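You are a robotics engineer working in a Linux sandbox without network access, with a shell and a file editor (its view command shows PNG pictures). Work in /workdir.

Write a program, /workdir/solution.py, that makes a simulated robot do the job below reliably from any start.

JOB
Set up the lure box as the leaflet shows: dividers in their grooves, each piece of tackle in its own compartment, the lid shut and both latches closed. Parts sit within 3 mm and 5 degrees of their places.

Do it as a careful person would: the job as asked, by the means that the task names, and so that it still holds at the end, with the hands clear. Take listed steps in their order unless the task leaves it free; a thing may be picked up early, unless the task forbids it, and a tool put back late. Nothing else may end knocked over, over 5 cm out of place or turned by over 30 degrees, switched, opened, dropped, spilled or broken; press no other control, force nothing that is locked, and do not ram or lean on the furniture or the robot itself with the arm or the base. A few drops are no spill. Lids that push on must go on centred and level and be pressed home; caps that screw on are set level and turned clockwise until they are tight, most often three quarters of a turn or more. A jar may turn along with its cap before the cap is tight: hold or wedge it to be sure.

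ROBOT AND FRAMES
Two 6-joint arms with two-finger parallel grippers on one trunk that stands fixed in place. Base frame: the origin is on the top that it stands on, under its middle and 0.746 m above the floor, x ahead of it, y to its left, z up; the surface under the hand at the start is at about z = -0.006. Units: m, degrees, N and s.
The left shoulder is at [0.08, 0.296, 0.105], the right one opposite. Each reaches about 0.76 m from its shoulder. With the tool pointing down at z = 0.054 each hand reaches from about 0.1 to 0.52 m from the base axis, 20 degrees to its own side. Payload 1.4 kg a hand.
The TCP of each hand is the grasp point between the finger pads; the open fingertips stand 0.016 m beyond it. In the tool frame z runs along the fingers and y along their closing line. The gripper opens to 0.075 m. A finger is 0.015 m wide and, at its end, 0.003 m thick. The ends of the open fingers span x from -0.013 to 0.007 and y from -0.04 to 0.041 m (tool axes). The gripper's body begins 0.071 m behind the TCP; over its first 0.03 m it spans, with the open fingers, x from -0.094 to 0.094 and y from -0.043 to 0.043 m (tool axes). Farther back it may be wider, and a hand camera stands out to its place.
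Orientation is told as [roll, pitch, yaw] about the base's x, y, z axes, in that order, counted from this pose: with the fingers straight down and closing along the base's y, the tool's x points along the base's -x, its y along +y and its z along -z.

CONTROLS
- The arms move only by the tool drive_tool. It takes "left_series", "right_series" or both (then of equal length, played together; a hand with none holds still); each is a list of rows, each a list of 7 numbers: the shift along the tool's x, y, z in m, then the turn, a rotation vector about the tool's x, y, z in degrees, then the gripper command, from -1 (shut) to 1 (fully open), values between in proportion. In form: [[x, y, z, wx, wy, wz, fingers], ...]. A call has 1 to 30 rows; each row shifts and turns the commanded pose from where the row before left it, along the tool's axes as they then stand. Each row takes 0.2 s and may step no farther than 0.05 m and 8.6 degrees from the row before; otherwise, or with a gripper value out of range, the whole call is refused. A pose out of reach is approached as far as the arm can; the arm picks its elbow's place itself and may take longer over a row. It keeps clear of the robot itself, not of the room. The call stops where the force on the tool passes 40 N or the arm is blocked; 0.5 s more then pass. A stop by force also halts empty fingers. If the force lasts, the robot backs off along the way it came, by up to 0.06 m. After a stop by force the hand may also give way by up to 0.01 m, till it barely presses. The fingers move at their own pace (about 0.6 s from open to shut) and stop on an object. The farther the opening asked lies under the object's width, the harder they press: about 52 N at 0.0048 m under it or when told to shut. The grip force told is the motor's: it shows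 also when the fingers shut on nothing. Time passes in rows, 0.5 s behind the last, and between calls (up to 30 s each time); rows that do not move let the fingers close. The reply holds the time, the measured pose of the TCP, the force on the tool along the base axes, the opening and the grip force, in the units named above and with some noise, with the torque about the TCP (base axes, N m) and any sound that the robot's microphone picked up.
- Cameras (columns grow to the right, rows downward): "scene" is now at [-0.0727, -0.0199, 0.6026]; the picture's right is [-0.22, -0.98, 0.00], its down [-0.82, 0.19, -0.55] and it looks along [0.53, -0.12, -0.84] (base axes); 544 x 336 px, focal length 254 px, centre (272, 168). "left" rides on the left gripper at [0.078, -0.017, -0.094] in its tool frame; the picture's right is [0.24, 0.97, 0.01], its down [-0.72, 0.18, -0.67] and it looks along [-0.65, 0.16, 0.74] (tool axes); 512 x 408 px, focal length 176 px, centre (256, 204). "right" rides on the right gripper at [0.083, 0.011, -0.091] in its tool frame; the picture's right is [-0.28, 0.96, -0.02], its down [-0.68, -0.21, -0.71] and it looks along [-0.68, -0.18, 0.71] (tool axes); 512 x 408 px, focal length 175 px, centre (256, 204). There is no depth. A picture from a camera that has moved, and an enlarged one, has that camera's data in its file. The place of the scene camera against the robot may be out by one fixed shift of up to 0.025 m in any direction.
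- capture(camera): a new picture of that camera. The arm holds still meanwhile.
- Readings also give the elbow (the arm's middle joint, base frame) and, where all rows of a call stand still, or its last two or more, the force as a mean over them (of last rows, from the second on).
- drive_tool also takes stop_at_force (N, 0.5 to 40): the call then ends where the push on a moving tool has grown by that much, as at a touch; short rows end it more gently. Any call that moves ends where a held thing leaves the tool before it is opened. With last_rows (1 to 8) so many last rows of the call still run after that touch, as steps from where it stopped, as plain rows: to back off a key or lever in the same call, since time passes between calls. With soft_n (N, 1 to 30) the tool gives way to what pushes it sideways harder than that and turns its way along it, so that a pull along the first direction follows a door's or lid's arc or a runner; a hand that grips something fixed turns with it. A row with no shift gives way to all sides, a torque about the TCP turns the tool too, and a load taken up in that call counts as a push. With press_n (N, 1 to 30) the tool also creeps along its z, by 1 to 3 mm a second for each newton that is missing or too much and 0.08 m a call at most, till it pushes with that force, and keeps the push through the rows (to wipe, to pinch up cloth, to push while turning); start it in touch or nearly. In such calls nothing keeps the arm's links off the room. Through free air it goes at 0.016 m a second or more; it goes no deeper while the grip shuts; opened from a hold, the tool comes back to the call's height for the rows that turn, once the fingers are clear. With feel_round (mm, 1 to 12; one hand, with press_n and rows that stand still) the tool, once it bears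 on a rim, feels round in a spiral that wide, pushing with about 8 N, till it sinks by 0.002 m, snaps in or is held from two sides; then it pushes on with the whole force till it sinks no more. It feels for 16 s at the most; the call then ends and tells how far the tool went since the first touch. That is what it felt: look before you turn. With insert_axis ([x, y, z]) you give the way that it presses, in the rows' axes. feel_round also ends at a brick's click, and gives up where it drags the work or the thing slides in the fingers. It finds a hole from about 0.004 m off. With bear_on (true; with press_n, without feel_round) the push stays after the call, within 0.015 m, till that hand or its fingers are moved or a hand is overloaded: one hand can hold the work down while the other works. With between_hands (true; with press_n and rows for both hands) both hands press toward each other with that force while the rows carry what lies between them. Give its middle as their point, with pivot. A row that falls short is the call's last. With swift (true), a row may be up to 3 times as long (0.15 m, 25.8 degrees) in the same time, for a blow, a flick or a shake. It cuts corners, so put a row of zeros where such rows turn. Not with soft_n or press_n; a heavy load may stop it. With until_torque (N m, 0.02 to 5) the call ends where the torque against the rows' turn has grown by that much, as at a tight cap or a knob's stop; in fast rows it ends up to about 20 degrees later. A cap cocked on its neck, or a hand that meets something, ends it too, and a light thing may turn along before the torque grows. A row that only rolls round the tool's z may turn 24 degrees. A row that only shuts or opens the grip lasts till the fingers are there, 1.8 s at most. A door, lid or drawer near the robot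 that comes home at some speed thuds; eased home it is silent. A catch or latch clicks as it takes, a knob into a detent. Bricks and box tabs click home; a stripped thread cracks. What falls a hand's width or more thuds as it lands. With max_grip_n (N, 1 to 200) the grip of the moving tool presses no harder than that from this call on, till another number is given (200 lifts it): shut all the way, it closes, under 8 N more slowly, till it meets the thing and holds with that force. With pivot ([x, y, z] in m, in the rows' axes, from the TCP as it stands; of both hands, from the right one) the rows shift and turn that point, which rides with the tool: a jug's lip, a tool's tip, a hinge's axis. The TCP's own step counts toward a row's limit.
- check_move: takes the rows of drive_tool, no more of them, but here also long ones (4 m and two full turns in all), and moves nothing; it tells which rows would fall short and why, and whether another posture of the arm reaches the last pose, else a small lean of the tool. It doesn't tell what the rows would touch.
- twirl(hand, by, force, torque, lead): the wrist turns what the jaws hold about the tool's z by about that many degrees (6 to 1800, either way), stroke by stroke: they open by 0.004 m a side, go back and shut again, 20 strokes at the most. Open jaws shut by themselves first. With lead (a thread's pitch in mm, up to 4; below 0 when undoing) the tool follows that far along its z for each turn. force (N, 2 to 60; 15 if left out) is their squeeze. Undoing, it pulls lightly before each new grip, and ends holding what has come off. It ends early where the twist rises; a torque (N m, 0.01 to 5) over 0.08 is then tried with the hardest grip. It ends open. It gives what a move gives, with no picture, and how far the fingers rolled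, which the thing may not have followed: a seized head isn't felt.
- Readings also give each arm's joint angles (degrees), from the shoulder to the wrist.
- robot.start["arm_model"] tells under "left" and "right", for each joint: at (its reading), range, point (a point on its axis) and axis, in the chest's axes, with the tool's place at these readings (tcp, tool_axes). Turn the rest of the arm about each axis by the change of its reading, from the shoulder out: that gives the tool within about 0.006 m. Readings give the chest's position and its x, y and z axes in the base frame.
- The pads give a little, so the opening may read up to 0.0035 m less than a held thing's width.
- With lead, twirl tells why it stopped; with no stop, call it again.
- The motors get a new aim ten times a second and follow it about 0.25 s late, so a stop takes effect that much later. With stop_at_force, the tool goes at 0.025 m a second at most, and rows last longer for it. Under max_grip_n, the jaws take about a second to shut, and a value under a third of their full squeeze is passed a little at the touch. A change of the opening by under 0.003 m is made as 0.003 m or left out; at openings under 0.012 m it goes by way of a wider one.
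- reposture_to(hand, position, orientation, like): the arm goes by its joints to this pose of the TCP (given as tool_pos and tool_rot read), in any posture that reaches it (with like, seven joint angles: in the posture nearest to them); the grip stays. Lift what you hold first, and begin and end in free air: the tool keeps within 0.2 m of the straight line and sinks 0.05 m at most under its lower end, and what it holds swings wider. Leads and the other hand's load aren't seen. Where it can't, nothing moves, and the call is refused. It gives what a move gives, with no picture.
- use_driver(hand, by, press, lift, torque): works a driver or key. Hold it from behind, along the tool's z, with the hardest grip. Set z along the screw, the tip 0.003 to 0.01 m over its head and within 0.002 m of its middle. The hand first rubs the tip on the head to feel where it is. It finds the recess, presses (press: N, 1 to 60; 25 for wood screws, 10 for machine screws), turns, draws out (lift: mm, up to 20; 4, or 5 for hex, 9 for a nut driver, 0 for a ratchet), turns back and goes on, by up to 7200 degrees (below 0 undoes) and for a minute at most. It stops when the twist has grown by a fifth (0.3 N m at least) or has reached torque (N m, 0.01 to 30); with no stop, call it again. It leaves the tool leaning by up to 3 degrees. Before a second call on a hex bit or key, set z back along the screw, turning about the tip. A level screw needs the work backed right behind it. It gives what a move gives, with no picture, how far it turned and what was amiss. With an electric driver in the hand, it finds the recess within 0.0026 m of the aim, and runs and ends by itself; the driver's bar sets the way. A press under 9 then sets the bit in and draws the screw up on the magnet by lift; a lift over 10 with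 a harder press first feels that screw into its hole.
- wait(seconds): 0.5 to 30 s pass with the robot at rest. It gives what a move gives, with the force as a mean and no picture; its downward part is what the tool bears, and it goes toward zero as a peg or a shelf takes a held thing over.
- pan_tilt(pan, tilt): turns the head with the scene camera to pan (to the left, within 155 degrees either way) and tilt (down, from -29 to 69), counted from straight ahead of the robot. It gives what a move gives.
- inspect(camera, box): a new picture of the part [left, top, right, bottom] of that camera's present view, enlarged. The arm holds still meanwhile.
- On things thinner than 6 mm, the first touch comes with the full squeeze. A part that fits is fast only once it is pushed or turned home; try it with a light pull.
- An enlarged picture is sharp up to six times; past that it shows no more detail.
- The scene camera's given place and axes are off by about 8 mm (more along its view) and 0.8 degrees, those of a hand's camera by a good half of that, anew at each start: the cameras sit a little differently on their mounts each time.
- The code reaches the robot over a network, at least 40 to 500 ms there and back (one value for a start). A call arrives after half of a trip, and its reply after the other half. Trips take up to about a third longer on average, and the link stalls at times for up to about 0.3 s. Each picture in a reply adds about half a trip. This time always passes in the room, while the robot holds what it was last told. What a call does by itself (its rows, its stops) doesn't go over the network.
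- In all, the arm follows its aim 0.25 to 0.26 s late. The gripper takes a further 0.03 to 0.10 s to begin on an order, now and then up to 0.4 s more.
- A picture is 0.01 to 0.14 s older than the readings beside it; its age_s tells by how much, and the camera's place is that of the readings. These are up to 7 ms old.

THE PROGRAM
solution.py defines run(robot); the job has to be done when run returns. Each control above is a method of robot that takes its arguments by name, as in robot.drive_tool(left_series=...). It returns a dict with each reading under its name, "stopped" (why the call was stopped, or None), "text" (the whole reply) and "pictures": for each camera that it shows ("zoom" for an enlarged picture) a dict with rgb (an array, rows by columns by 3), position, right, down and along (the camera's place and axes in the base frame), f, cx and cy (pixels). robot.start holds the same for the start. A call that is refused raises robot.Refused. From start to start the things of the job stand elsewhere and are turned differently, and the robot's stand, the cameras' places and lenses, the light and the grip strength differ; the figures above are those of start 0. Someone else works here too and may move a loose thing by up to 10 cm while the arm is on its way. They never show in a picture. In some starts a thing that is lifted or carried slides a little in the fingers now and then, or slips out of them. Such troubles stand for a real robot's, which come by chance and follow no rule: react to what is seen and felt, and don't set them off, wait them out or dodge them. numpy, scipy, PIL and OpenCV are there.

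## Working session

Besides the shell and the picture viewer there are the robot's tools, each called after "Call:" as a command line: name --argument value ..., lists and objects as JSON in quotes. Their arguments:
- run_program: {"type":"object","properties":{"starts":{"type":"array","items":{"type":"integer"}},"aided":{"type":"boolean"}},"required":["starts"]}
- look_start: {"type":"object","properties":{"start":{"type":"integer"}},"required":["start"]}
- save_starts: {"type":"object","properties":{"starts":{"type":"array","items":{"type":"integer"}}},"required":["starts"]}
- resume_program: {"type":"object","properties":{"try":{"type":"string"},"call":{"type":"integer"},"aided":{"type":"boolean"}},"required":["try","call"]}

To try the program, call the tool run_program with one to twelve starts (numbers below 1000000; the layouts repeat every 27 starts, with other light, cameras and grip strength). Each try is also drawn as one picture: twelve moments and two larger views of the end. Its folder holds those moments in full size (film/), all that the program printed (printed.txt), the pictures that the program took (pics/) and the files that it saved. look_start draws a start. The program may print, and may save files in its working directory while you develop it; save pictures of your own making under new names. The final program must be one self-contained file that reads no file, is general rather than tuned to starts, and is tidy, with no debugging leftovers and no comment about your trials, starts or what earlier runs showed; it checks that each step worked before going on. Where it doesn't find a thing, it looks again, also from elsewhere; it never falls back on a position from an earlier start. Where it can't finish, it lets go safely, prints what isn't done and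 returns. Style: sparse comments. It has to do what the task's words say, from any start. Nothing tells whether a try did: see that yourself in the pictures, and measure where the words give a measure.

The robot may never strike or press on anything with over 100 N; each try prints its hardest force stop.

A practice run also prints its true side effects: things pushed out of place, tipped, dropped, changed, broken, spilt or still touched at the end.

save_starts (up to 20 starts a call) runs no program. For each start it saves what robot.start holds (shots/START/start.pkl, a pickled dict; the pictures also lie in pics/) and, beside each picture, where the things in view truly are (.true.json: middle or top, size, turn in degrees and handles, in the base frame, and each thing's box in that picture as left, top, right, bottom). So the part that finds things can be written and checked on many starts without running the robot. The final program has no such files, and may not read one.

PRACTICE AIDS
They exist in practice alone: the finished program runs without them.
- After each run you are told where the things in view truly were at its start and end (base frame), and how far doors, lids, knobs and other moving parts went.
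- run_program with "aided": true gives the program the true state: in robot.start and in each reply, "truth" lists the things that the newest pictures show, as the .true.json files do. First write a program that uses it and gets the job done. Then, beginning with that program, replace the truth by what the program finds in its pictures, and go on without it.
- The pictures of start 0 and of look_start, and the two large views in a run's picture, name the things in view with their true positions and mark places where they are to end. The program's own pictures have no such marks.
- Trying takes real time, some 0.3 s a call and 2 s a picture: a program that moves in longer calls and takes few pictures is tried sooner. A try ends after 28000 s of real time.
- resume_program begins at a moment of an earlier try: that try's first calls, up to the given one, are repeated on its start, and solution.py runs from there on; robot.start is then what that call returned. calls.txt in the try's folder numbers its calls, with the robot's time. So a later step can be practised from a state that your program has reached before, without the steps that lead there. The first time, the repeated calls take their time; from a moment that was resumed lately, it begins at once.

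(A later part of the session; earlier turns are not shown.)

```bash
cd /workdir; cat dev/p6_scene.py dev/p7_plan.py
```

```text
# ---------------------------------------------------------------- the things of the job

LID, LID_OPEN, LATCH_OPEN, LATCHES = 0.172, 130.0, 70.0, (-0.075, 0.075)
GROOVES = [(k * PITCH, -ROW) for k in (-2, -1, 0, 1)] + [(k * PITCH, ROW) for k in (-1, 1)]
RACK_SHAPE = Shape(corners(block(pose(), RACK * [-1, -1, 0], RACK)))


def lid_frame(B, angle):
    return B @ pose([0, 0.087, BOX[2]], rx(-angle))


def latch_frame(B, x, angle):
    return B @ pose([x, -0.088, 0.022], rx(angle))


def disc(radius, bottom, top, tint=None):
    return Shape(np.vstack([ring(radius, bottom, 40), ring(radius, top, 40)]), tint)


class Part:
    """A thing to grip. It is at T on the table, at seat in the box or at slot in the rack; place is the seat it is to have.

    It is gripped at the height grip with the force squeeze; where it is alike, it may be let go in any of its yaws.
    """

    T, seat, slot, place, done = None, None, None, None, False
    squeeze, slack, leans, alike = 15, 0.014, (0,), True


class Divider(Part):
    name, width, grip, squeeze, yaws = 'divider', 0.003, 0.028, 200, (90, 270)
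    points = np.vstack([lattice([-0.0015, 0.0015], [-0.0395, 0.0395], [0.004, 0.035]),
                        lattice([-0.0006, 0.0006], [-0.0375, 0.0375], [0, 0.039])])
    shapes, faint_shape = [Shape(points, 'light')], Shape(points)
    balls = np.c_[lattice([0], np.linspace(-0.036, 0.036, 7), [0.003, 0.02, 0.036]), np.full(21, 0.003)]

    def __init__(self, x):
        self.slot = pose([x, 0, SLOT_FLOOR])

    def solid(self, T):
        return block(T, DIVIDER * [-1, -1, 0], DIVIDER)


class Round(Part):
    yaws, turns, anchor = range(0, 360, 15), 1, (0, 0)

    def __init__(self, name, colour, x, radius, level):
        self.name, self.mark, self.level, self.place = name, colour, level, pose([x, -ROW, FLOOR])
        self.balls = np.vstack([np.c_[ring(self.width / 2 - 0.008, z, 8), np.full(8, 0.008)] for z in (0.008, self.height - 0.008)])
        self.score = round_score(colour, radius, level)

    def solid(self, T):
        return drum(T, self.width / 2, 0, self.height)


class Bobber(Round):
    width, height, grip, leans = 0.031, 0.034, 0.015, (0, -20, 20)

    def __init__(self, colour, x):
        super().__init__(colour + ' bobber', colour, x, 0.015, 0.015)
        self.shapes = [Shape(np.vstack([ring(0.0155 * np.cos(a), 0.015 + 0.0155 * np.sin(a), 32)
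                                        for a in rad(np.arange(-75, 90, 10))]), colour)]


class Tub(Round):
    width, height, grip = 0.032, 0.028, 0.021

    def __init__(self, name, colour, x):
        super().__init__(name + ' tub', colour, x, 0.016, 0.025)
        self.shapes = [disc(0.016, 0.0205, 0.0277, colour)]


class Spool(Round):
    width, height, grip = 0.056, 0.018, 0.011

    def __init__(self, x):
        super().__init__('leader spool', 'pink', x, 0.0215, 0.018)
        self.shapes = [disc(0.0215, 0.0179, 0.018, 'pink'), disc(0.028, 0.016, 0.018)]


class Bait(Part):
    width, height, grip, level, yaws, turns, alike, leans = 0.019, 0.018, 0.009, 0.01, (0, 180), 16, False, (0, -15, 15)
    profile = np.array([[-31, -29, -25, -18, -10, -3, 5, 13, 21, 28, 31], [1.5, 4, 6.5, 8.5, 9.4, 9.5, 9, 7.8, 5.8, 3.3, 1.2],
                        [1.5, 4, 6.2, 8.1, 8.9, 9, 8.5, 7.4, 5.5, 3.1, 1.2]]).T / 1000
    points = np.vstack([np.c_[np.full(20, x), ring(1, 0, 20)[:, :2] * [wide, high] + [0, 0.009]] for x, wide, high in profile])
    lip = Shape(corners(block(pose([-0.0265, -0.0055, 0.009], rz(220)), [0, -0.0006, -0.0055], [0.0125, 0.0006, 0.0055])))
    balls = beads([-0.028, 0, 0.009, 0.009], [0.026, 0, 0.009, 0.009], 5)

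    def __init__(self, colour, x):
        self.name, self.place, self.score = colour + ' crankbait', pose([x + 0.0022, ROW + 0.0005, FLOOR]), bait_score(colour)
        if colour == 'white':
            self.mark, self.anchor, self.shapes = 'red', (-0.024, 0), [Shape(self.points), Shape(self.points[:80], 'red'), self.lip]
        else:
            self.mark, self.anchor, self.shapes = colour, (0, 0), [Shape(self.points, colour), self.lip]

    def solid(self, T):
        return block(T, [-0.037, -0.013, 0], [0.035, 0.01, self.height], 0.008)


class Handle(Part):
    """A place where the box or the rack is gripped to slide it."""

    yaws, squeeze, alike = (0, 180), 200, False

    def __init__(self, name, width, grip, seat=None, slot=None):
        self.name, self.width, self.grip, self.seat, self.slot = name, width, grip, seat, slot


def fence(*points):
    """Balls along the lines through these points."""
    return np.vstack([beads([*a, 0.003], [*b, 0.003], int(norm(np.subtract(a, b)) / 0.015) + 2) for a, b in zip(points, points[1:])])


HANDLES = {'rack': [Handle('rack', 2 * RACK[1], 0.01, slot=pose([x, 0, 0])) for x in (0, -0.034, 0.034, -0.068, 0.068, -0.09, 0.09)],
           'box': [Handle('box', WALL, 0.041, seat=pose([x, y, 0], rz(a)))
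                   for x, y, a in [(x, 0, 0) for x in (-0.022, 0.022, -0.066, 0.066, -0.11, 0.11)] +
                   [(x, y, 90) for x in (-0.1335, 0.1335) for y in (-0.03, 0.03)]]}
OUTLINES = {'rack': fence(*[(0.1 * i, 0.045 * j, 0.01) for i, j in ((1, 1), (1, -1), (-1, -1), (-1, 1), (1, 1))]),
            'box': np.vstack([fence((0, -0.085, 0.02), (0.057, -0.115, 0.02), (0.093, -0.115, 0.02), (0.133, -0.085, 0.02),
                                    (0.133, 0.087, 0.02), (0, 0.087, 0.02)) * [side, 1, 1, 1] for side in (1, -1)] +
                             [fence((0.133, 0.09, 0.045), (0.133, 0.2, 0.177), (-0.133, 0.2, 0.177), (-0.133, 0.09, 0.045))])}


def tackle_list():
    """The tackle in the leaflet's order."""
    return [Bobber('red', -0.1105), Tub('split shot', 'blue', -0.066), Bobber('yellow', -0.022), Tub('swivel', 'purple', 0.022),
            Spool(0.0885), Bait('orange', -2 * PITCH), Bait('blue', 0), Bait('white', 2 * PITCH)]


class Scene:
    """Where everything is."""

    def __init__(self, rig):
        self.rig, self.tackle, self.dividers = rig, tackle_list(), [Divider(x) for x in SLOTS]
        self.lid, self.latches, self.rack, self.furniture = LID_OPEN, {x: LATCH_OPEN for x in LATCHES}, None, []
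        self.supposed_box = None

    @property
    def B(self):
        return self.rig.known.box() if self.supposed_box is None else self.supposed_box

    @property
    def z(self):
        return self.B[2, 3]

    @property
    def bands(self):
        return box_bands if self.lid else shut_box_bands

    @property
    def racked(self):
        return [d for d in self.dividers if d.slot is not None]

    def where(self, thing):
        if thing.slot is not None:
            return None if self.rack is None else self.rack @ thing.slot
        return thing.T if thing.seat is None else self.B @ thing.seat

    def pose_of(self, body):
        return self.B if body == 'box' else self.rack

    def supposing(self, body, T):
        """The scene as it would be with the 'box' or the 'rack' at T."""
        scene = copy.copy(self)
        scene.supposed_box, scene.rack = (T, self.rack) if body == 'box' else (None, T)
        return scene

    def blocks(self, skip=()):
        B, (x, y, z) = self.B, BOX
        out = self.furniture + [block(B, [-x, c - WALL / 2, 0], [x, c + WALL / 2, z]) for c in (WALL / 2 - y, 0, y - WALL / 2)]
        out += [block(B, [c - WALL / 2, -y, 0], [c + WALL / 2, y, z]) for c in (WALL / 2 - x, x - WALL / 2)]
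        if 'ribs' not in skip:
            out += [block(B, [k * PITCH - 0.0036, a, 0], [k * PITCH + 0.0036, b, 0.043]) for k in range(-2, 3)
                    for a, b in ((-y, -0.079), (-0.0045, 0.0045), (0.079, y))]
        if 'lid' not in skip:
            out += [block(lid_frame(B, self.lid), [-a, -b, -0.001], [a, 0, 0.005]) for a, b in ((x, LID), (0.03, 0.184))]
        out += [block(latch_frame(B, c, angle), [-0.018, -0.008, -0.003], [0.018, 0.007, 0.031])
                for c, angle in self.latches.items() if c not in skip]
        if self.rack is not None and 'rack' not in skip:
            out.append(block(self.rack, RACK * [-1, -1, 0], RACK))
        return out + [t.solid(self.where(t)) for t in self.dividers + self.tackle if t not in skip and self.where(t) is not None]

    def space(self, arm, width, load=None, skip=(), dip=0.0, alone=False):
        others = [] if alone else [around(part) for part in arm.other.parts()]
        return Space(arm, self.blocks(skip) + others, self.z, width, load, dip)

    def open_to(self, P, margin=0.0):
        return Solids(self.furniture + FRAME).distances(P).min(0) > margin

    def mask(self, view, also=()):
        """The view with the box, the furniture and these solids hidden."""
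        latches = [block(latch_frame(self.B, x, a), [-0.02, -0.009, -0.004], [0.02, 0.008, 0.033]) for x, a in self.latches.items()]
        return view.without(self.furniture + latches + [block(self.B, BOX * [-1, -1, 0], BOX)] + list(also))

    def screens(self, views, T, skip):
        """The solids that may stand between the cameras and a thing at T."""
        blocks = self.blocks(['lid', 'ribs', *skip])
        sight = np.vstack([np.linspace(T[:3, 3], view.T[:3, 3], 20) for view in views])
        return list(itertools.compress(blocks, Solids(blocks).distances(sight).min(1) < 0.06))

    def find_box(self, views):
        starts = seeds(views, 'green', self.z + 0.025, lambda P: norm(P[:, :2] - [0.25, 0], axis=1) < 0.9, 150)
        T, score = spot(views, box_score, starts, self.z, 16, 0.13, spread=0.02)
        return T if score > 0.75 else None

    def find_furniture(self, views):
        def near(P):
            return norm(P - self.B[:3, 3], axis=1) < 0.75

        self.furniture = []
        wall, score = spot(views, wall_score, seeds(views, 'olive', self.z, near, 200), self.z, 24, 0.5, spread=0.03)
        if score > 0.1 and (apply(inv(wall), [self.B[:3, 3], *ARM_BASE.values()])[:, 1] < -0.05).all():
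            self.furniture.append(block(wall, [-2, 0, 0], [2, 1, 2]))
        starts = seeds(views, 'busy', self.z + 0.044, lambda P: near(P) & self.open_to(P), 900)
        leaflet, score = spot(views, leaflet_score, starts, self.z, 18, 0.2, (-0.106, 0.026), 0.015)
        if score > 0.55:
            wide, high = LEAFLET_SIZE
            self.furniture += [block(leaflet @ LEAFLET, [-wide - 0.005, -0.003, 0], [wide + 0.005, 0.01, high + 0.005]),
                               block(leaflet, [-wide, 0.09, 0], [wide, 0.2, 0.15])]
        return score > 0.55

    def find_rack(self, views, centre, reach):
        """Looks for the block with the dividers. Returns whether it was found."""
        views = [self.mask(view) for view in views]
        starts = seeds(views, 'slats', self.z + 0.03, lambda P: norm(P - centre, axis=1) < reach, 600)
        T, _ = spot(views, rack_score, starts, self.z, 12, 0.1, spread=0.015)
        if T is None:
            return False
        starts = apply(T, lattice(np.linspace(-0.03, 0.03, 21), [-0.01, 0, 0.01], [0]))
        T, _ = spot(views, slots_score, starts, self.z, 60, 0.08, spread=0.003)
        if self.rack is not None and T[:3, 0] @ self.rack[:3, 0] < 0:
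            T = T @ pose(R=rz(180))
        return self.sight_rack(views, [T @ pose([k * (SLOTS[1] - SLOTS[0]), 0, 0]) for k in (0, -1, 1)], 0.006)

    def sight_rack(self, views, guesses, doubt):
        parts = [(RACK_SHAPE, pose())] + [(d.faint_shape, d.slot) for d in self.racked]
        T, quality = max((match(views, parts, T, [doubt, doubt, 0, 0, 0, 5 * doubt]) for T in guesses), key=lambda fit: fit[1])
        log('rack', T[:3, 3], yaw_of(T), quality)
        if quality < 0.2:
            return False
        self.rack = T
        for d in self.racked * 2:
            self.sight_divider(d, views, 0.001, [0, -0.016, 0.016])
        return True

    def sight_divider(self, d, views, doubt, shifts=(0,)):
        """Measures how a divider stands in its slot."""
        before = self.where(d)
        screens, sigma = self.screens(views, before, [d]), [doubt, 0.006, 0, 0, 0.03, 8 * doubt]
        T, quality = max((match(views, [(d.faint_shape, pose())], before @ pose([0, y, 0]), sigma, screens, d.grip * UP) for y in shifts),
                         key=lambda fit: fit[1])
        if quality > 0.25:
            d.slot = inv(self.rack) @ pose(apply(T, d.grip * UP) - d.grip * UP, rz(yaw_of(T)))
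        return quality > 0.25

    def find_tackle(self, thing, views, centre, reach):
        """Looks for one piece of tackle on the table. Returns whether it was found."""
        others = [t.solid(t.T) for t in self.tackle if t is not thing and t.T is not None and t.mark == thing.mark]
        views = [self.mask(view, others) for view in views]
        starts = seeds(views, thing.mark, self.z + thing.level, lambda P: norm(P - centre, axis=1) < reach)
        T, score = spot(views, thing.score, starts, self.z, thing.turns, 0.03, thing.anchor, 0.004)
        if score < 0.55:
            return False
        guesses = [T] if thing.alike else [T, T @ pose(R=rz(180))]
        T, quality = max((self.outline(thing, views, T, [0.003, 0.003, 0, 0, 0, 0.12 * (not thing.alike)]) for T in guesses),
                         key=lambda fit: fit[1])
        log('found', thing.name, T[:3, 3], yaw_of(T), score, quality)
        if quality > 0.2:
            thing.T = T
        return quality > 0.2

    def outline(self, thing, views, T, sigma):
        return match(views, [(shape, pose()) for shape in thing.shapes], T, sigma, self.screens(views, T, [thing]), thing.grip * UP)

    def refresh(self, view, but=None):
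        """Notes the tackle that has been moved, as far as this view tells."""
        for thing in self.tackle:
            if thing is not but and thing.T is not None:
                score = thing.score(lambda name, points, unseen=0.0: gather([view], name, apply(thing.T, points)[None], unseen))
                if score[0] < 0.4:
                    self.find_tackle(thing, [view], thing.T[:3, 3], 0.13)

    def free_spots(self, view, reserved=()):
        """Bare places on the table, each with its distance to the nearest thing."""
        P = lattice(np.arange(0.1, 0.6, 0.02), np.arange(-0.7, 0.4, 0.02), [self.z])
        patch = np.vstack([ring(0.02, 0, 6), ring(0.04, 0), ring(0.055, 0, 24)])
        bare = gather([self.mask(view)], 'plain', P[:, None] + patch).min(1) > 0.3
        room = Solids(self.blocks() + FRAME + [block(self.B, BOX * [-1, -1, 0], BOX + [0, 0.11, 0]), *reserved]).distances(P).min(0)
        return P[bare & (room > 0.05)], room[bare & (room > 0.05)]

    def lid_looks_shut(self, view):
        """Whether the lid's pale strip lies on the rim."""
        x, y = BOX[:2] - LID_STRIP / 2
        strip = np.vstack([lattice([-x, x], np.linspace(-0.07, 0.03, 15), [LID_TOP]), lattice(np.linspace(-0.12, 0.12, 30), [-y], [LID_TOP])])
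        light = gather([view], 'light', strip, np.nan)
        rise = light - gather([view], 'light', strip * [0.94, 0.9, 1], np.nan)
        seen = np.isfinite(rise)
        log('lid', seen.sum(), np.percentile(light[seen], [25, 50, 75]), np.percentile(rise[seen], [25, 50, 75]))
        return seen.sum() > 10 and np.median(light[seen]) > -0.35 and np.median(rise[seen]) > 0.3

    def sight_latch(self, x, view):
        """Measures a latch's angle by its orange outline."""
        orange, scores = (layer(view, 'orange') - 0.4) * (view.hidden == 0), []
        for angle in range(int(LATCH_OPEN) + 1):
            mask, T = np.zeros_like(view.hidden), latch_frame(self.B, x, angle)
            for lo, hi in (([-0.018, -0.0035, 0.002], [0.018, -0.0005, 0.03]), ([-0.018, -0.009, 0.0275], [0.018, 0.0065, 0.031])):
                view.paint(mask, corners(block(T, lo, hi)))
            scores.append(orange[mask > 0].sum() / (np.count_nonzero(mask) + 50))
        log('latch', x, np.argmax(scores), max(scores))
        if max(scores) > 0.1:
            self.latches[x] = float(np.argmax(scores))
        return max(scores) > 0.1


# ---------------------------------------------------------------- choosing grasps

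PAD = np.array([-0.001, 0.0, TIP - 0.005])
TILTS = (0, -8, -15, -22, -30, -36, -42, -43.5, -45, -48, -51, 10, 20, 30, 40)
Hold = namedtuple('Hold', 'merit arm tilt lean yaw out')


def leeway(way):
    """The degrees by which these joint settings stay off the joints' limits and off the stretched elbow."""
    return np.minimum(np.array(way) - Q_LOW - [0, 0, 19, 0, 0, 0], Q_HIGH - way).min()


def grasp(thing, T, hold):
    """The tool's pose for a hold on the thing at T. The flattest holds, for the farthest reach, stay short of its middle."""
    R = rz(hold.yaw) @ rx(hold.lean) @ DOWN @ ry(hold.tilt)
    low = ((FINGER[:, :3] - PAD) @ (R[2] * [1, 0, 1]) - FINGER[:, 3]).min() - abs(R[2, 1]) * (thing.width + thing.slack) / 2
    short = ramp(hold.tilt, -42, -45) * (0.003 + 0.2 * thing.width) * unit(R[:, 2] * [1, 1, 0])
    return T @ pose(max(thing.grip, 0.0025 - low) * UP - R @ PAD - short, R)


def rated(thing, T, hold, space, boxed):
    """The hold with its merit (about the clearance in mm) and its way out, or None where it is impossible."""
    G, best = grasp(thing, T, hold), None
    q = hold.arm.solve(G, 2)
    room, own = (-1, -1) if q is None else space.gaps(q)
    if min(room, own) < -0.001:
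        return None
    ways = [0.05 * UP] if boxed else [0.035 * UP] + [0.03 * unit(UP - 2 * G[:3, 2]) + 0.005 * UP] * (not isinstance(thing, Divider))
    for out in ways:
        above = hold.arm.solve(shifted(G, out), 2)
        if above is not None:
            least, own_least = np.minimum((room, own), space.gaps(above))
            limit = min(leeway([q, above]), 10)
            merit = (1000 * min(3 * least + 0.004 if boxed else least, 0.012, own_least / 2, 0.0015 * limit) +
                     0.2 * limit - 0.03 * abs(hold.tilt) - 0.15 * abs(hold.lean) - 2 * ramp(hold.tilt, -42, -45))
            if min(least, own_least) > -0.001 and (best is None or merit > best.merit + 0.5):
                best = hold._replace(merit=merit, out=out)
    return best


def grip_space(scene, thing, arm, boxed):
    return scene.space(arm, min(OPEN, thing.width + (0.006 if boxed else thing.slack)), skip=[thing], dip=0.02, alone=True)


def holds(scene, thing, T, boxed, styles=None):
    """All holds on the thing at T, best first. A style is (arm, tilt, lean)."""
    styles = styles or list(itertools.product(scene.rig.arms.values(), TILTS, thing.leans))
    spaces = {arm: grip_space(scene, thing, arm, boxed) for arm in {style[0] for style in styles}}
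    found = [rated(thing, T, Hold(0, *style, yaw, None), spaces[style[0]], boxed) for style in styles for yaw in thing.yaws]
    return sorted(filter(None, found), key=lambda hold: -hold.merit)


def styles_of(found, count):
    """The best few styles of each arm among these holds."""
    styles = list(dict.fromkeys(hold[1:4] for hold in found))
    return [s for k, s in enumerate(styles) if sum(better[0] is s[0] for better in styles[:k]) < count]


def top(found):
    return found[0][0] if found else -np.inf


def pairs(thing, firsts, lasts):
    """(merit, first, last) for the holds at two places that are one and the same in the hand, best first."""
    def kind(hold):
        return hold[1:4 if thing.alike else 5]

    best = {kind(hold): hold for hold in reversed(lasts)}
    found = [(a, best[kind(a)]) for a in firsts if kind(a) in best]
    return sorted([(min(a.merit, b.merit) + 0.1 * (a.merit + b.merit) - 3 * (not a.arm.calibrated), a, b) for a, b in found],
                  key=lambda leg: -leg[0])


def stopover(scene, thing, firsts, lasts, spots):
    """A place on the table where the thing can be taken anew: (merit, the legs that lead there, its pose)."""
    styles, (P, room), best = [styles_of(firsts, 4), styles_of(lasts, 3)], spots, (-np.inf, [], None)
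    if not (firsts and lasts):
        return best
    cost = -np.minimum(room, 0.11)
    for arm, tilt, _ in (styles[0][0], styles[1][0]):
        cost += 4 * (norm(P[:, :2] - ARM_BASE[arm.side][:2], axis=1) - 0.33 + 0.003 * tilt) ** 2
    for k in range(min(len(P), 70)):
        p = P[np.argmin(cost)]
        cost += 0.1 * np.exp(-(norm(P - p, axis=1) / 0.025) ** 2)
        for yaw in [0] if thing.alike else range(0, 360, 30):
            S = pose(p, rz(yaw))
            there = pairs(thing, firsts, holds(scene, thing, S, False, styles[0]))
            onward = there and pairs(thing, holds(scene, thing, S, False, styles[1]), lasts)
            if onward:
                merits = top(there), top(onward)
                best = max(best, (0.8 * min(merits) + 0.2 * max(merits), there, S), key=lambda found: found[0])
        if best[0] > min(top(firsts), top(lasts)) - 0.2 * k:
            break
    return best


# ---------------------------------------------------------------- sliding the box or the rack

Slide = namedtuple('Slide', 'merit goal handle hold in_the_way')


def between(A, B, n):
    return [nudged(A, gap(A, B) * s) for s in np.linspace(0, 1, n)]


def poses_around(T, reach, step, turns):
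    """Poses near T, each with the length of the way there."""
    steps = np.arange(-reach, reach + 1e-6, step)
    return [(np.hypot(x, y) + 0.002 * abs(a), nudged(T, [x, y, 0, 0, 0, rad(a)])) for x in steps for y in steps for a in turns]


def best_slide(scene, body, goals, worth, view, movable):
    """The best slide of a body to one of the goals (cost, pose); worth(scene) rates the outcome, up to 10.

    Only the movable tackle may be in its way.
    """
    start, outline = scene.pose_of(body), OUTLINES[body]
    loose = [t for t in scene.dividers + scene.tackle if t.T is not None]
    solids = Solids([t.solid(t.T) for t in loose] + scene.supposing(body, pose(9 * UP)).blocks(loose) + FRAME)
    view, options = scene.mask(view, [(T, half + 0.01, r) for T, half, r in scene.blocks()]), []
    needed = np.minimum(solids.distances(apply(start, outline[:, :3])).min(1) - 0.002, 0.016)
    for cost, goal in goals:
        swept = np.vstack([apply(T, outline[:, :3]) for T in between(start, goal, 7)[1:]])
        hit = solids.distances(swept).min(1) < needed
        in_the_way = list(itertools.compress(loose, hit))
        if not hit[len(loose):].any() and all(t in movable for t in in_the_way):
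            strange = (gather([view], 'pale', swept[swept[:, 2] < scene.z + 0.03], 1.0) < 0.3).mean()
            options.append((cost + 0.15 * len(in_the_way) + 2 * strange, goal, in_the_way))
    best = Slide(-12, None, None, None, None)
    for cost, goal, in_the_way in sorted(options, key=lambda option: option[0]):
        if 10 - 30 * cost <= best.merit:
            break
        merit = min(worth(scene.supposing(body, goal)), 10) - 30 * cost
        for k, handle in enumerate(HANDLES[body]):
            if merit - 0.1 * k <= best.merit:
                break
            found = None
            for there in (scene.supposing(body, T) for T in between(start, goal, 3)):
                here = holds(there, handle, there.where(handle), body == 'box', found and styles_of(found, 20))
                found = here if found is None else [first._replace(merit=m) for m, first, _ in pairs(handle, found, here)]
                if not found:
                    break
            if merit - 0.1 * k + min(top(found) - 7, 0) > best.merit:
                best = Slide(merit - 0.1 * k + min(top(found) - 7, 0), goal, handle, found[0], in_the_way)
    return best if best.hold else None


# ---------------------------------------------------------------- strokes for the lid and the latches

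CAGE, PINCH = 0.06, 0.045
Stroke = namedtuple('Stroke', 'merit arm style')


def fingertips(B, point, lean, yaw, tilt):
    """The tool's pose with the fingertips' middle at a point of the box."""
    R = rx(lean) @ ry(tilt) @ rz(yaw) @ DOWN
    return B @ pose(point - TIP * R[:, 2], R)


def lid_stroke(B, x, first_lean, last_lean, yaw, tilt, end=0):
    """Comes down over the lid's edge with open fingers, and takes it along to the angle end."""
    poses = []
    for angle in np.arange(LID_OPEN, max(end, 5) - 1, -5):
        lean = np.interp(angle, [20, LID_OPEN], [last_lean, first_lean])
        aside = (CAGE / 2 - 0.006) * np.clip((90 - angle) / 20, -1, 1)
        tips = apply(lid_frame(pose(), angle), [x, -LID, 0.002]) + rx(lean) @ [0, aside, -0.02]
        poses.append(fingertips(B, tips + max(0, BOX[2] + 0.004 + np.sin(rad(lean)) * CAGE / 2 - tips[2]) * UP, lean, yaw, tilt))
    away = [shifted(poses[-1], B[:3, :3] @ d) for d in ([0, -0.022, 0.002], [0, -0.025, 0.025])]
    return [shifted(poses[0], 0.04 * B[:3, :3] @ rx(first_lean) @ UP)] + poses + away * (end == 0)


def lid_styles():
    for x, first, last, yaw, tilt in itertools.product((-0.112, 0.112, -0.044, 0.044), (0, -20, 20, 40), (35, 20, 5, -10), (0, 180),
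                                                      range(-60, 61, 15)):
        yield 0.08 * abs(tilt) + 0.05 * abs(first) + 0.25 * (35 - last), (x, first, last, yaw, tilt)


def latch_stroke(B, x, lean, yaw, tilt):
    """Swings a latch up against the lid with the back of the shut fingers."""
    poses, thickness = [], 0.002 + 0.004 * abs(np.sin(rad(yaw)))
    for angle in np.linspace(LATCH_OPEN, 7, 10):
        lip = apply(latch_frame(pose(), x, angle), [0, -0.009, 0.0295])
        poses.append(fingertips(B, lip - rx(lean) @ [0, thickness, np.interp(angle, [7, 50], [0.01, 0.015])], lean, yaw, tilt))
    out = -B[:3, 1]
    return ([shifted(poses[0], 0.014 * out + 0.04 * B[:3, :3] @ rx(lean) @ UP), shifted(poses[0], 0.011 * out)] + poses +
            [shifted(poses[-1], 0.008 * out), shifted(poses[-1], 0.01 * out + 0.035 * UP)])


def pinch_stroke(B, x, lean, yaw, tilt):
    """Sets one finger on the lid and the other before the latch."""
    T = fingertips(B, np.array([x, -0.06, LID_TOP]) - rx(lean) @ [0, PINCH / 2, 0], lean, yaw, tilt)
    return [shifted(T, 0.035 * UP), T]


def latch_styles(x, leans, yaws):
    for lean, yaw, tilt in itertools.product(leans, yaws, range(-40, 41, 10)):
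        yield 0.15 * abs(tilt) + 0.4 * abs(lean - leans[0]) + 2 * abs(np.sin(rad(yaw))), (x, lean, yaw, tilt)


def strokes(scene, stroke, styles, width, skip, arms=None):
    """The ways to make a stroke, best first. A style is (cost, the stroke's arguments)."""
    found, styles = [], sorted(styles)
    for arm in arms or scene.rig.arms.values():
        space = scene.space(arm, width, skip=skip, dip=0.02, alone=True)
        for cost, style in styles:
            merit = 22 - cost - 6 * (not arm.calibrated)
            if len(found) > 5 and merit < found[5].merit:
                break
            poses = stroke(scene.B, *style)
            poses = poses[:-1:1 + len(poses) // 10] + poses[-1:]
            way = list(itertools.takewhile(lambda q: q is not None, (arm.solve(T, 3) for T in poses)))
            if len(way) == len(poses):
                room, own = np.min([space.gaps(q) for q in way], axis=0)
                if min(room, own) > 0:
                    merit += 1000 * min(room, own / 2, 0.002 * leeway(way), 0.02) + 0.1 * min(leeway(way), 20) - 22
                    found = sorted(found + [Stroke(merit, arm, style)], key=lambda s: -s.merit)
    return found
```

```bash
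cd /workdir; cat dev/dbg.py dev/logwrap.py dev/r10.py dev/lib.py dev/mk.sh dev/ed.py; cat dev/p5_match.py dev/p2_see.py; ls runs | tail -8
```

```text
MM = np.array([1e3] * 3 + [57.3] * 3)
LOG = []


def local(A, B):
    D = inv(A) @ B
    return (np.r_[D[:3, 3], rotvec(D[:3, :3])] * MM).round(1)


def log(*a):
    text = ' '.join('%.3f' % x if isinstance(x, (float, np.floating)) else np.array2string(x, precision=3, suppress_small=True, max_line_width=300) if isinstance(x, np.ndarray) else str(x) for x in a)
    if LOG:
        LOG[0](text)


def true_pose(t):
    return pose([*t['centre'][:2], t['foot_top_z'][0]], rz(t['yaw']))


def check(job, thing, T):
    """estimate minus truth, in the box's axes"""
    TT = getattr(job.rig.robot, 'seen_truth', None)
    if not isinstance(TT, dict) or 'box' not in TT:
        return ''
    word = thing.name.split()[-1]
    Bt = true_pose(TT['box']) @ pose([0, 0.0035, 0])
    B = job.scene.B
    c = apply(T, [0, 0, getattr(thing, 'height', 0.039) / 2])
    e = [(((c - B[:3, 3]) - (t['centre'] - Bt[:3, 3])) @ B[:3, :3] * 1e3, t) for t in TT['now'] if t['name'].endswith(word)]
    if not e:
        return 'truth: none'
    e, t = min(e, key=lambda a: norm(a[0]))
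    return 'est-truth %s yaw %.1f tilt %s' % (e.round(1), wrap(yaw_of(T) - t['yaw'], 180 if thing.alike else 360) if word in ('divider', 'crankbait') else 0, t.get('tilt'))


class Logged:
    def __init__(self, robot):
        import pickle
        self._r, self.start, self.Refused, self.n = robot, robot.start, robot.Refused, 0
        self._f = open('log.pkl', 'wb'); self._p = pickle; self.seen_truth = {}; self.t = 0
        self._put('start', {}, robot.start)
        out = open('out.txt', 'w')
        LOG[:] = [lambda text: (out.write('%d %.0f %s\n' % (self.n, self.t, text)), out.flush())]

    def _put(self, name, kw, r):
        d = dict(r); self.last_text = r.get('text', '')
        self.t = d.get('time_s', self.t)
        if d.get('truth') and d.get('pictures'):
            self.seen_truth['now'] = (d['truth'] if name == 'capture' and self.moved else d['truth'] + self.seen_truth.get('now', []))
            self.moved = False
            for t in d['truth']:
                if t['name'] == 'lure box': self.seen_truth['box'] = t
        if name == 'drive_tool': self.moved = True
        if d.get('heard'): log('HEARD', d['heard'])
        if d.get('stopped'): log('STOPPED', d['stopped'])
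        d['pictures'] = {k: {a: b for a, b in v.items() if a != 'rgb'} for k, v in r.get('pictures', {}).items()}
        self._p.dump((self.n, name, kw, d), self._f); self._f.flush()

    def note(self, name, **kw):
        self._p.dump((self.n, 'note:' + name, kw, {}), self._f); self._f.flush()

    def __getattr__(self, name):
        def call(**kw):
            self.n += 1
            r = getattr(self._r, name)(**kw)
            self._put(name, kw, r)
            return r
        return call


def run(robot):
    import time; t0=time.time()
    robot = Logged(robot) if type(robot).__name__!='Replay' else robot; job=Job(robot); sc=job.scene; JOB.append(job); bad=[]
    try:
        job.raise_arms()
        for name,*step in job.steps():
            log('==',name)
            try: job.persist(*step,tries=6)
            except Trouble as e:
                log('FAILED',name,e); bad.append(name+': '+str(e))
                if job.held or len(bad)>2 or name.startswith('find'): break
        if not job.held:
            job.park(); job.rig.close_up(job.face(sc.B[:3,3]),job.box_outline())
    except Exception:
        import traceback; log(traceback.format_exc()); bad.append(traceback.format_exc()[-300:])
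    print('BAD' if bad else 'OK',bad,round(time.time()-t0),round(time.process_time()))
    job.rig.turn_head(120,0); job.rig.wide('right')
JOB=[]
from scipy.optimize import least_squares
import glob,sys
sys.path.insert(0,'/workdir/dev')
from rd import *
from mont import mont
import truth
exec(compile(''.join(open(f).read() for f in sorted(glob.glob('/workdir/dev/p[0-9]*_*.py'))+['/workdir/dev/dbg.py']),'parts','exec'))

def rect(v,o,a,b,ra,rb,s=5000,gamma=0.6):
    A,Bb=np.meshgrid(np.arange(ra[0],ra[1],1/s),np.arange(rb[1],rb[0],-1/s))
    im=(255*(sample(v.rgb,v.project(np.array(o)+A[...,None]*np.array(a)+Bb[...,None]*np.array(b)))[:,:,::-1]/255)**gamma).astype('u1').copy()
    st=0.01 if s<9000 else 0.005
    for i in range(int(np.ceil(ra[0]/st)),int(ra[1]/st)+1):
        x=int(round((i*st-ra[0])*s)); cv2.putText(im,'%d'%round(i*st*1e3),(x-8,10),0,0.35,(0,0,255))
        for j in range(int(np.ceil(rb[0]/st)),int(rb[1]/st)+1):
            y=int(round((rb[1]-j*st)*s)); cv2.circle(im,(x,y),1,(0,255,255),-1); cv2.putText(im,'%d'%round(j*st*1e3),(0,y+3),0,0.35,(0,0,255))
    return im

def plot(series,w=400,h=220,title=''):
    im=np.full((h,w,3),255,np.uint8); X=np.concatenate([s[0] for s in series]); Y=np.concatenate([s[1] for s in series])
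    x0,x1,y0,y1=X.min(),X.max()+1e-9,Y.min(),Y.max()+1e-9; f=lambda x,y:(int(40+(x-x0)/(x1-x0)*(w-50)),int(h-18-(y-y0)/(y1-y0)*(h-36)))
    if y0<0<y1: cv2.line(im,f(x0,0),f(x1,0),(200,200,200))
    for s,c in zip(series,[(255,0,0),(0,0,255),(0,150,0),(0,150,200),(200,0,200),(0,0,0)]*9):
        for a in zip(*s): cv2.circle(im,f(*a),2,c,-1)
    for t,p in (('%.2f'%y0,(0,h-18)),('%.2f'%y1,(0,22)),('%.2f'%x0,(40,h-3)),('%.2f'%x1,(w-45,h-3)),(title,(60,11))): cv2.putText(im,t,p,0,0.38,(0,0,0))
    return im


class Replay:
    """feeds a logged run's replies back in order"""
    class Refused(Exception): pass
    class End(Exception): pass
    def __init__(s,run,strict=True):
        s.L=[e for e in load(run) if not e[1].startswith('note:')]; s.start=s.L[0][3]; s.i=0; s.strict=strict
    def note(s,*a,**k): pass
    def __getattr__(s,name):
        def call(**kw):
            s.i+=1
            if s.i>=len(s.L): raise s.End()
            n,nm,k,d=s.L[s.i]
            if nm!=name: raise s.End(f'call {n}: logged {nm}, asked {name}')
            return d
        return call

def views_of(run):
    """every picture of a run as a View, with the uncalibrated rig"""
    R=Replay(run); rig=Rig(R); out=[]
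    for n,nm,kw,d in R.L[1:]:
        rig.call(nm,**kw)
        for c,p in d.get('pictures',{}).items():
            v=rig.view(p['camera'],p); v.n=n; v.truth=d.get('truth'); v.call=nm; out.append(v)
    return rig,out

def show(v,hid=True):
    im=v.rgb[:,:,::-1].clip(0,255).astype('u1').copy()
    if hid: cv2.drawContours(im,cv2.findContours(v.hidden,cv2.RETR_LIST,cv2.CHAIN_APPROX_NONE)[0],-1,(0,255,255),1)
    return im

class Still:
    def __init__(s,n): s.start=pickle.load(open(f'/workdir/shots/{n}/start.pkl','rb'))
STARTS=sorted(int(s) for s in os.listdir('/workdir/shots'))
def true_box(T):
    t=[t for t in T if t['name']=='lure box']
    return pose([*t[0]['centre'][:2],t[0]['foot_top_z'][0]],rz(t[0]['yaw']))@pose([0,0.002,0]) if t else None
def start_view(n,cam='scene'):
    rig=Rig(Still(n)); return rig,rig.view(cam,rig.lenses[cam])
def draw_block(im,v,b,col=(0,255,255)):
    C=corners(b); ok=apply(inv(v.T),C)[:,2]>0.01; uv=v.project(C)
    for i in range(8):
        for j in range(i):
            if bin(i^j).count('1')==1 and ok[i] and ok[j]: cv2.line(im,tuple((uv[i]*16).astype(int)),tuple((uv[j]*16).astype(int)),col,1,cv2.LINE_AA,4)

def calibrated_job(run,count=8):
    """survey by replay, then feed the logged hand close-ups of the box to the filter"""
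    import io,contextlib
    R=Replay(run); job=Job(R); rig=job.rig; k=0; job.cal_views=[]
    with contextlib.redirect_stdout(io.StringIO()):
        while R.L[R.i+1][1]=='drive_tool': rig.call('drive_tool')
        job.survey()
    while k<count and R.i+1<len(R.L):
        n,nm,kw,d=R.L[R.i+1]; rig.call(nm,**kw)
        if kw.get('camera')=='right':
            v=rig.view('right',list(d['pictures'].values())[0]); job.cal_views.append(v)
            if R.L[R.i+1][1]!='inspect': k+=job.known.learn_box(v,box_bands,(0.025,0.015,0.012,0.008)[min(k,3)])>0.4
    job.overview.T=job.known.camera(job.overview)
    return job

def more_views(job):
    """go on through the log, yielding (call number, view, truth)"""
    R=job.rig.robot; white={}
    while R.i+1<len(R.L):
        n,nm,kw,d=R.L[R.i+1]; job.rig.call(nm,**kw)
        for p in d.get('pictures',{}).values():
            c=p['camera']; v=job.rig.view(c,p); v.call=nm; v.n=n; v.truth=d.get('truth'); yield v
def true_pose(t): return pose([*t['centre'][:2],t['foot_top_z'][0]],rz(t['yaw']))
def draw_shape(im,v,shape,T,screens=(),col=(0,0,255)):
    for p in v.project(apply(T,shape.seen(v,T,screens)[0])): cv2.circle(im,tuple(np.round(p*16).astype(int)),10,col,-1,cv2.LINE_AA,4)
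MM=np.array([1e3]*3+[57.3]*3)
def local(A,B): D=inv(A)@B; return (np.r_[D[:3,3],rotvec(D[:3,:3])]*MM).round(1)

LAYOUTS=pickle.load(open('/workdir/dev/layouts.pkl','rb'))
def fake_job(n):
    """a Job whose scene holds the true layout"""
    job=Job(Still(n)); o=LAYOUTS[n]; sc=job.scene; job.known.rough_box=o['B']; z=o['B'][2,3]
    job.arms['right'].calibrated=True
    for a in job.arms.values(): a.links=a.read=job.parked[a.side].copy()
    flat=lambda P:pose([*P[:2,3],z],P[:3,:3]); it=list(o['items'])
    for t in sc.tackle:
        k=[i for i,(nm,P) in enumerate(it) if nm==t.name or (nm.split()[-1]==t.name.split()[-1]!='tub')]
        if k: t.T=flat(it.pop(k[0])[1])
    D=[flat(P) for nm,P in it if nm=='divider']; ax=D[0][:3,0]; D.sort(key=lambda P:P[:3,3]@ax)
    sc.rack=pose(np.mean([P[:3,3] for P in D],0),D[0][:3,:3]); sc.dividers=sc.dividers[:len(D)]
    for d,P in zip(sc.dividers,D): d.slot=inv(sc.rack)@pose(P[:3,3]+SLOT_FLOOR*UP,sc.rack[:3,:3])
    def free_spots(view,reserved=()):
        P = lattice(np.arange(0.1, 0.6, 0.02), np.arange(-0.6, 0.4, 0.02), [z]); Lc=apply(inv(sc.B),P); P=P[(abs(Lc[:,0])<.45)&(Lc[:,1]<.3)&(Lc[:,1]>-.3)]
        room = Solids(sc.blocks() + FRAME + [block(sc.B, BOX * [-1, -1, 0], BOX + [0, 0.11, 0]),*reserved]).distances(P).min(0)
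        return P[room>.05],room[room>.05]
    sc.free_spots=free_spots
    return job
#!/bin/sh
cd /workdir; cat dev/p[0-9]_*.py dev/dbg.py dev/logwrap.py dev/$1.py > solution.py; python3 -m pyflakes solution.py 2>/dev/null; python3 -c "import solution"
def edit(f,*pairs):
    p='/workdir/dev/'+f; s=open(p).read()
    for a,b in pairs:
        if isinstance(a,tuple):
            assert s.count(a[0])==1,(f,a,s.count(a[0])); i=s.index(a[0]); j=s.index(a[1],i) if a[1] else len(s); s=s[:i]+b+s[j:]
        else:
            assert s.count(a)==1,(f,a,s.count(a)); s=s.replace(a,b)
    open(p,'w').write(s)


# ---------------------------------------------------------------- matching outlines

class Shape:
    """Points along the edges of a convex solid. Its tint names a layer that is stronger inside than around it."""

    def __init__(self, points, tint=None):
        self.points, self.tint, hull, rows = points, tint, ConvexHull(points), []
        for i, k in np.argwhere(hull.neighbors > np.arange(len(hull.neighbors))[:, None]):
            faces = hull.equations[[i, hull.neighbors[i, k]], :3]
            a, b = points[np.delete(hull.simplices[i], k)]
            if faces[0] @ faces[1] < 0.9999:
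                n = max(1, int((75 if len(points) < 20 else 35) * np.sqrt(norm(b - a))))
                rows += [[a + (b - a) * (j + 0.5) / n, unit(b - a), *faces] for j in range(n)]
        self.edges = np.array(rows)

    def seen(self, view, T, screens):
        """The edge points that the view shows, and what each asks of the edge field."""
        P, along, one, other = self.edges.transpose(1, 0, 2)
        sight = unit(apply(inv(T), view.T[:3, 3]) - P)
        facing = (sight * one).sum(1) > 0, (sight * other).sum(1) > 0
        rim = facing[0] != facing[1]
        keep = rim | (facing[0] & ((one * other).sum(1) < 0.92))
        W = apply(T, P[keep])
        keep[keep] = view.shows(np.clip(view.project(W), -9, 9999), 2) & ~behind(W + 0.003 * unit(view.T[:3, 3] - W), view.T[:3, 3], screens)
        out = np.cross(along, sight)[keep]
        out *= np.sign((out * (one + other)[keep]).sum(1))[:, None]
        x, y = unit((out @ T[:3, :3].T @ view.T[:3, :3])[:, :2]).T
        share = rim[keep] * (0.6 if self.tint else 0.0)
        weight = norm(out, axis=1) * np.where(rim[keep], 1, 0.6)
        return P[keep], np.c_[(1 - share) * (x * x - y * y), (1 - share) * 2 * x * y, -share * x, -share * y] * weight[:, None], weight.sum()


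def edge_field(view, tint, blur):
    """For each pixel, the direction of the edges near it (as a doubled angle) and the slope of a layer."""
    def slope(image):
        return [cv2.Sobel(image, -1, 1 - k, k) / 8 for k in (0, 1)]

    if (tint, blur) not in view.layers:
        if blur:
            field = cv2.GaussianBlur(edge_field(view, tint, 0), (0, 0), blur) * np.float32(np.hypot(1, blur / 1.3))
        else:
            x, y = slope(view.logs)
            power = (x * x + y * y).mean(2)
            total = power + 6 * np.median(power) + 0.006 ** 2 + 0.25 * cv2.dilate(power, np.ones((5, 5)))
            u, v = slope(layer(view, tint or 'light'))
            steep = cv2.dilate(np.hypot(u, v), np.ones((5, 5))) + 0.04
            field = np.dstack([1.25 * (x * x - y * y).mean(2) / total, 2.5 * (x * y).mean(2) / total, u / steep, v / steep])
        view.layers[tint, blur] = field
    return view.layers[tint, blur]


def match(views, parts, T, sigma, screens=(), pivot=(0, 0, 0)):
    """Fits the outlines of parts, each (shape, pose in the thing), for a thing that is near T.

    sigma is the doubt about T: shifts along and turns about its own axes at the pivot.
    Returns the pose and how well the edges agree (up to 1).
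    """
    rng, sigma, P0 = np.random.default_rng(0), np.asarray(sigma, float), pose(pivot)
    mean, cov = np.zeros(6), np.eye(6) * 1.7
    for count in [320] + [160] * 21 + [1]:
        X = mean + rng.normal(size=(count, 6)) @ np.linalg.cholesky(cov).T * (np.arange(count) > 0)[:, None]
        poses = np.tile(np.eye(4), (count, 1, 1))
        poses[:, :3, 3], poses[:, :3, :3] = (X * sigma)[:, :3], Rotation.from_rotvec((X * sigma)[:, 3:]).as_matrix()
        poses = T @ P0 @ poses @ inv(P0)
        hiding = list(screens) + [block(poses[0] @ at, s.points.min(0), s.points.max(0)) for s, at in parts if len(s.points) < 20]
        value, quality = -(X * X).sum(1) / 2, []
        for view in views:
            M, got, most = np.float32(inv(view.T) @ poses), 0.0, 1e-6
            for shape, at in parts:
                P, wanted, weight = shape.seen(view, poses[0] @ at, hiding if len(parts) > 1 else screens)
                if len(P):
                    uv = view.pixels(np.float32(apply(at, P)) @ M[:, :3, :3].transpose(0, 2, 1) + M[:, None, :3, 3])
                    blur = 2 ** int(np.clip(np.log2(0.5 * np.median(norm(uv.std(0), axis=1)) + 1e-6), 0, 4))
                    got, most = got + (sample(edge_field(view, shape.tint, blur), uv) * wanted).sum((1, 2)), most + weight
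            value = value + 40 * got / max(most, 40)
            quality += [got[0] / most] if most > 15 else []
        best = X[np.argsort(-value)[:20]]
        cov = 0.35 * cov + 0.6 * (best - mean).T @ (best - mean) / len(best)
        mean = np.average(best, axis=0, weights=1 / np.arange(3, 3 + len(best)))
    return poses[0], np.mean(quality or [0.0])

# ---------------------------------------------------------------- pictures

def camera_pose(pic):
    U, _, V = np.linalg.svd(np.array([pic['right'], pic['down'], pic['along']]).T)
    return pose(pic['position'], U @ V)


def sample(image, uv):
    uv = np.asarray(uv, np.float32)
    flat = uv.reshape(-1, 2)
    n = len(flat)
    grid = np.resize(flat, (n // 1024 + 1, 1024, 2)) if n > 1024 else np.resize(flat, (1, n + 1, 2))
    out = cv2.remap(image, grid, None, cv2.INTER_LINEAR, borderMode=cv2.BORDER_REPLICATE)
    return out.reshape(-1, *image.shape[2:])[:n].reshape(uv.shape[:-1] + image.shape[2:])


class View:
    """A picture, the best guess of its camera's pose, and a mask of what hides the scene."""

    def __init__(self, pic, T):
        self.rgb = np.asarray(pic['rgb'], np.float32)
        self.grey = cv2.cvtColor(self.rgb, cv2.COLOR_RGB2GRAY)
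        self.logs = np.log(cv2.GaussianBlur(self.rgb, (0, 0), 0.6) + 40)
        self.f, self.c, self.T = pic['f'], np.array([pic['cx'], pic['cy']]) - 0.5, T
        self.size = np.array(self.grey.shape[::-1])
        self.hidden, self.layers, self.white = np.zeros(self.grey.shape, np.uint8), {}, None

    def pixels(self, C):
        return self.c + self.f * C[..., :2] / np.maximum(C[..., 2:], 1e-3)

    def project(self, P):
        return self.pixels(apply(inv(self.T), P))

    def rays(self, uv):
        xy = (np.asarray(uv, float) - self.c) / self.f
        return unit(np.concatenate([xy, np.ones_like(xy[..., :1])], -1)) @ self.T[:3, :3].T

    def on_level(self, uv, z):
        d = self.rays(uv)
        return self.T[:3, 3] + d * (z - self.T[2, 3]) / np.minimum(d[..., 2:], -1e-3)

    def inside(self, uv, margin=0):
        return ((uv >= margin) & (uv <= self.size - 1 - margin)).all(-1)

    def shows(self, uv, margin=0):
        return self.inside(uv, margin) & (sample(self.hidden, uv) == 0)

    def paint(self, mask, points, grow=0.0):
        """Fills the outline of a convex solid given by points or balls."""
        points = np.asarray(points, float)
        C = apply(inv(self.T), points[:, :3])
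        radius = grow + (points[:, 3] if points.shape[1] > 3 else np.zeros(len(C)))
        if radius.any():
            C = (C[:, None] + radius[:, None, None] * STAR).reshape(-1, 3)
        front = C[:, 2] > 0.01
        if not front.any():
            return mask
        if not front.all():
            a, b = C[front][::max(1, front.sum() // 24), None], C[~front][None, ::max(1, (~front).sum() // 24)]
            cut = a + (b - a) * (a[..., 2:] - 0.01) / (a[..., 2:] - b[..., 2:])
            C = np.vstack([C[front], cut.reshape(-1, 3)])
        hull = cv2.convexHull(np.clip(self.pixels(C), -2e6, 2e6).astype(np.float32))
        return cv2.fillConvexPoly(mask, np.round(hull).astype(np.int32), 255)

    def hide(self, points, grow=0.0):
        self.paint(self.hidden, points, grow)

    def without(self, solids):
        view = copy.copy(self)
        view.hidden = self.hidden.copy()
        for solid in solids:
            view.hide(corners(solid))
        return view


STAR = unit([[i, j, k] for i in (-1, 0, 1) for j in (-1, 0, 1) for k in (-1, 0, 1) if i or j or k])


def behind(P, eye, blocks):
    """Which points have one of the blocks between them and the eye."""
    hit = np.zeros(len(P), bool)
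    for T, half, _ in blocks:
        I = inv(T)
        e = apply(I, eye)
        d = apply(I, P) - e + 1e-12
        a, b = (-half - e) / d, (half - e) / d
        near, far = np.minimum(a, b).max(1), np.maximum(a, b).min(1)
        hit |= (near < far) & (near < 1) & (far > 0)
    return hit

023_start119
024_start114
024_start119
025_start114
026_start109
027_start114
028_start108
028_start119
```

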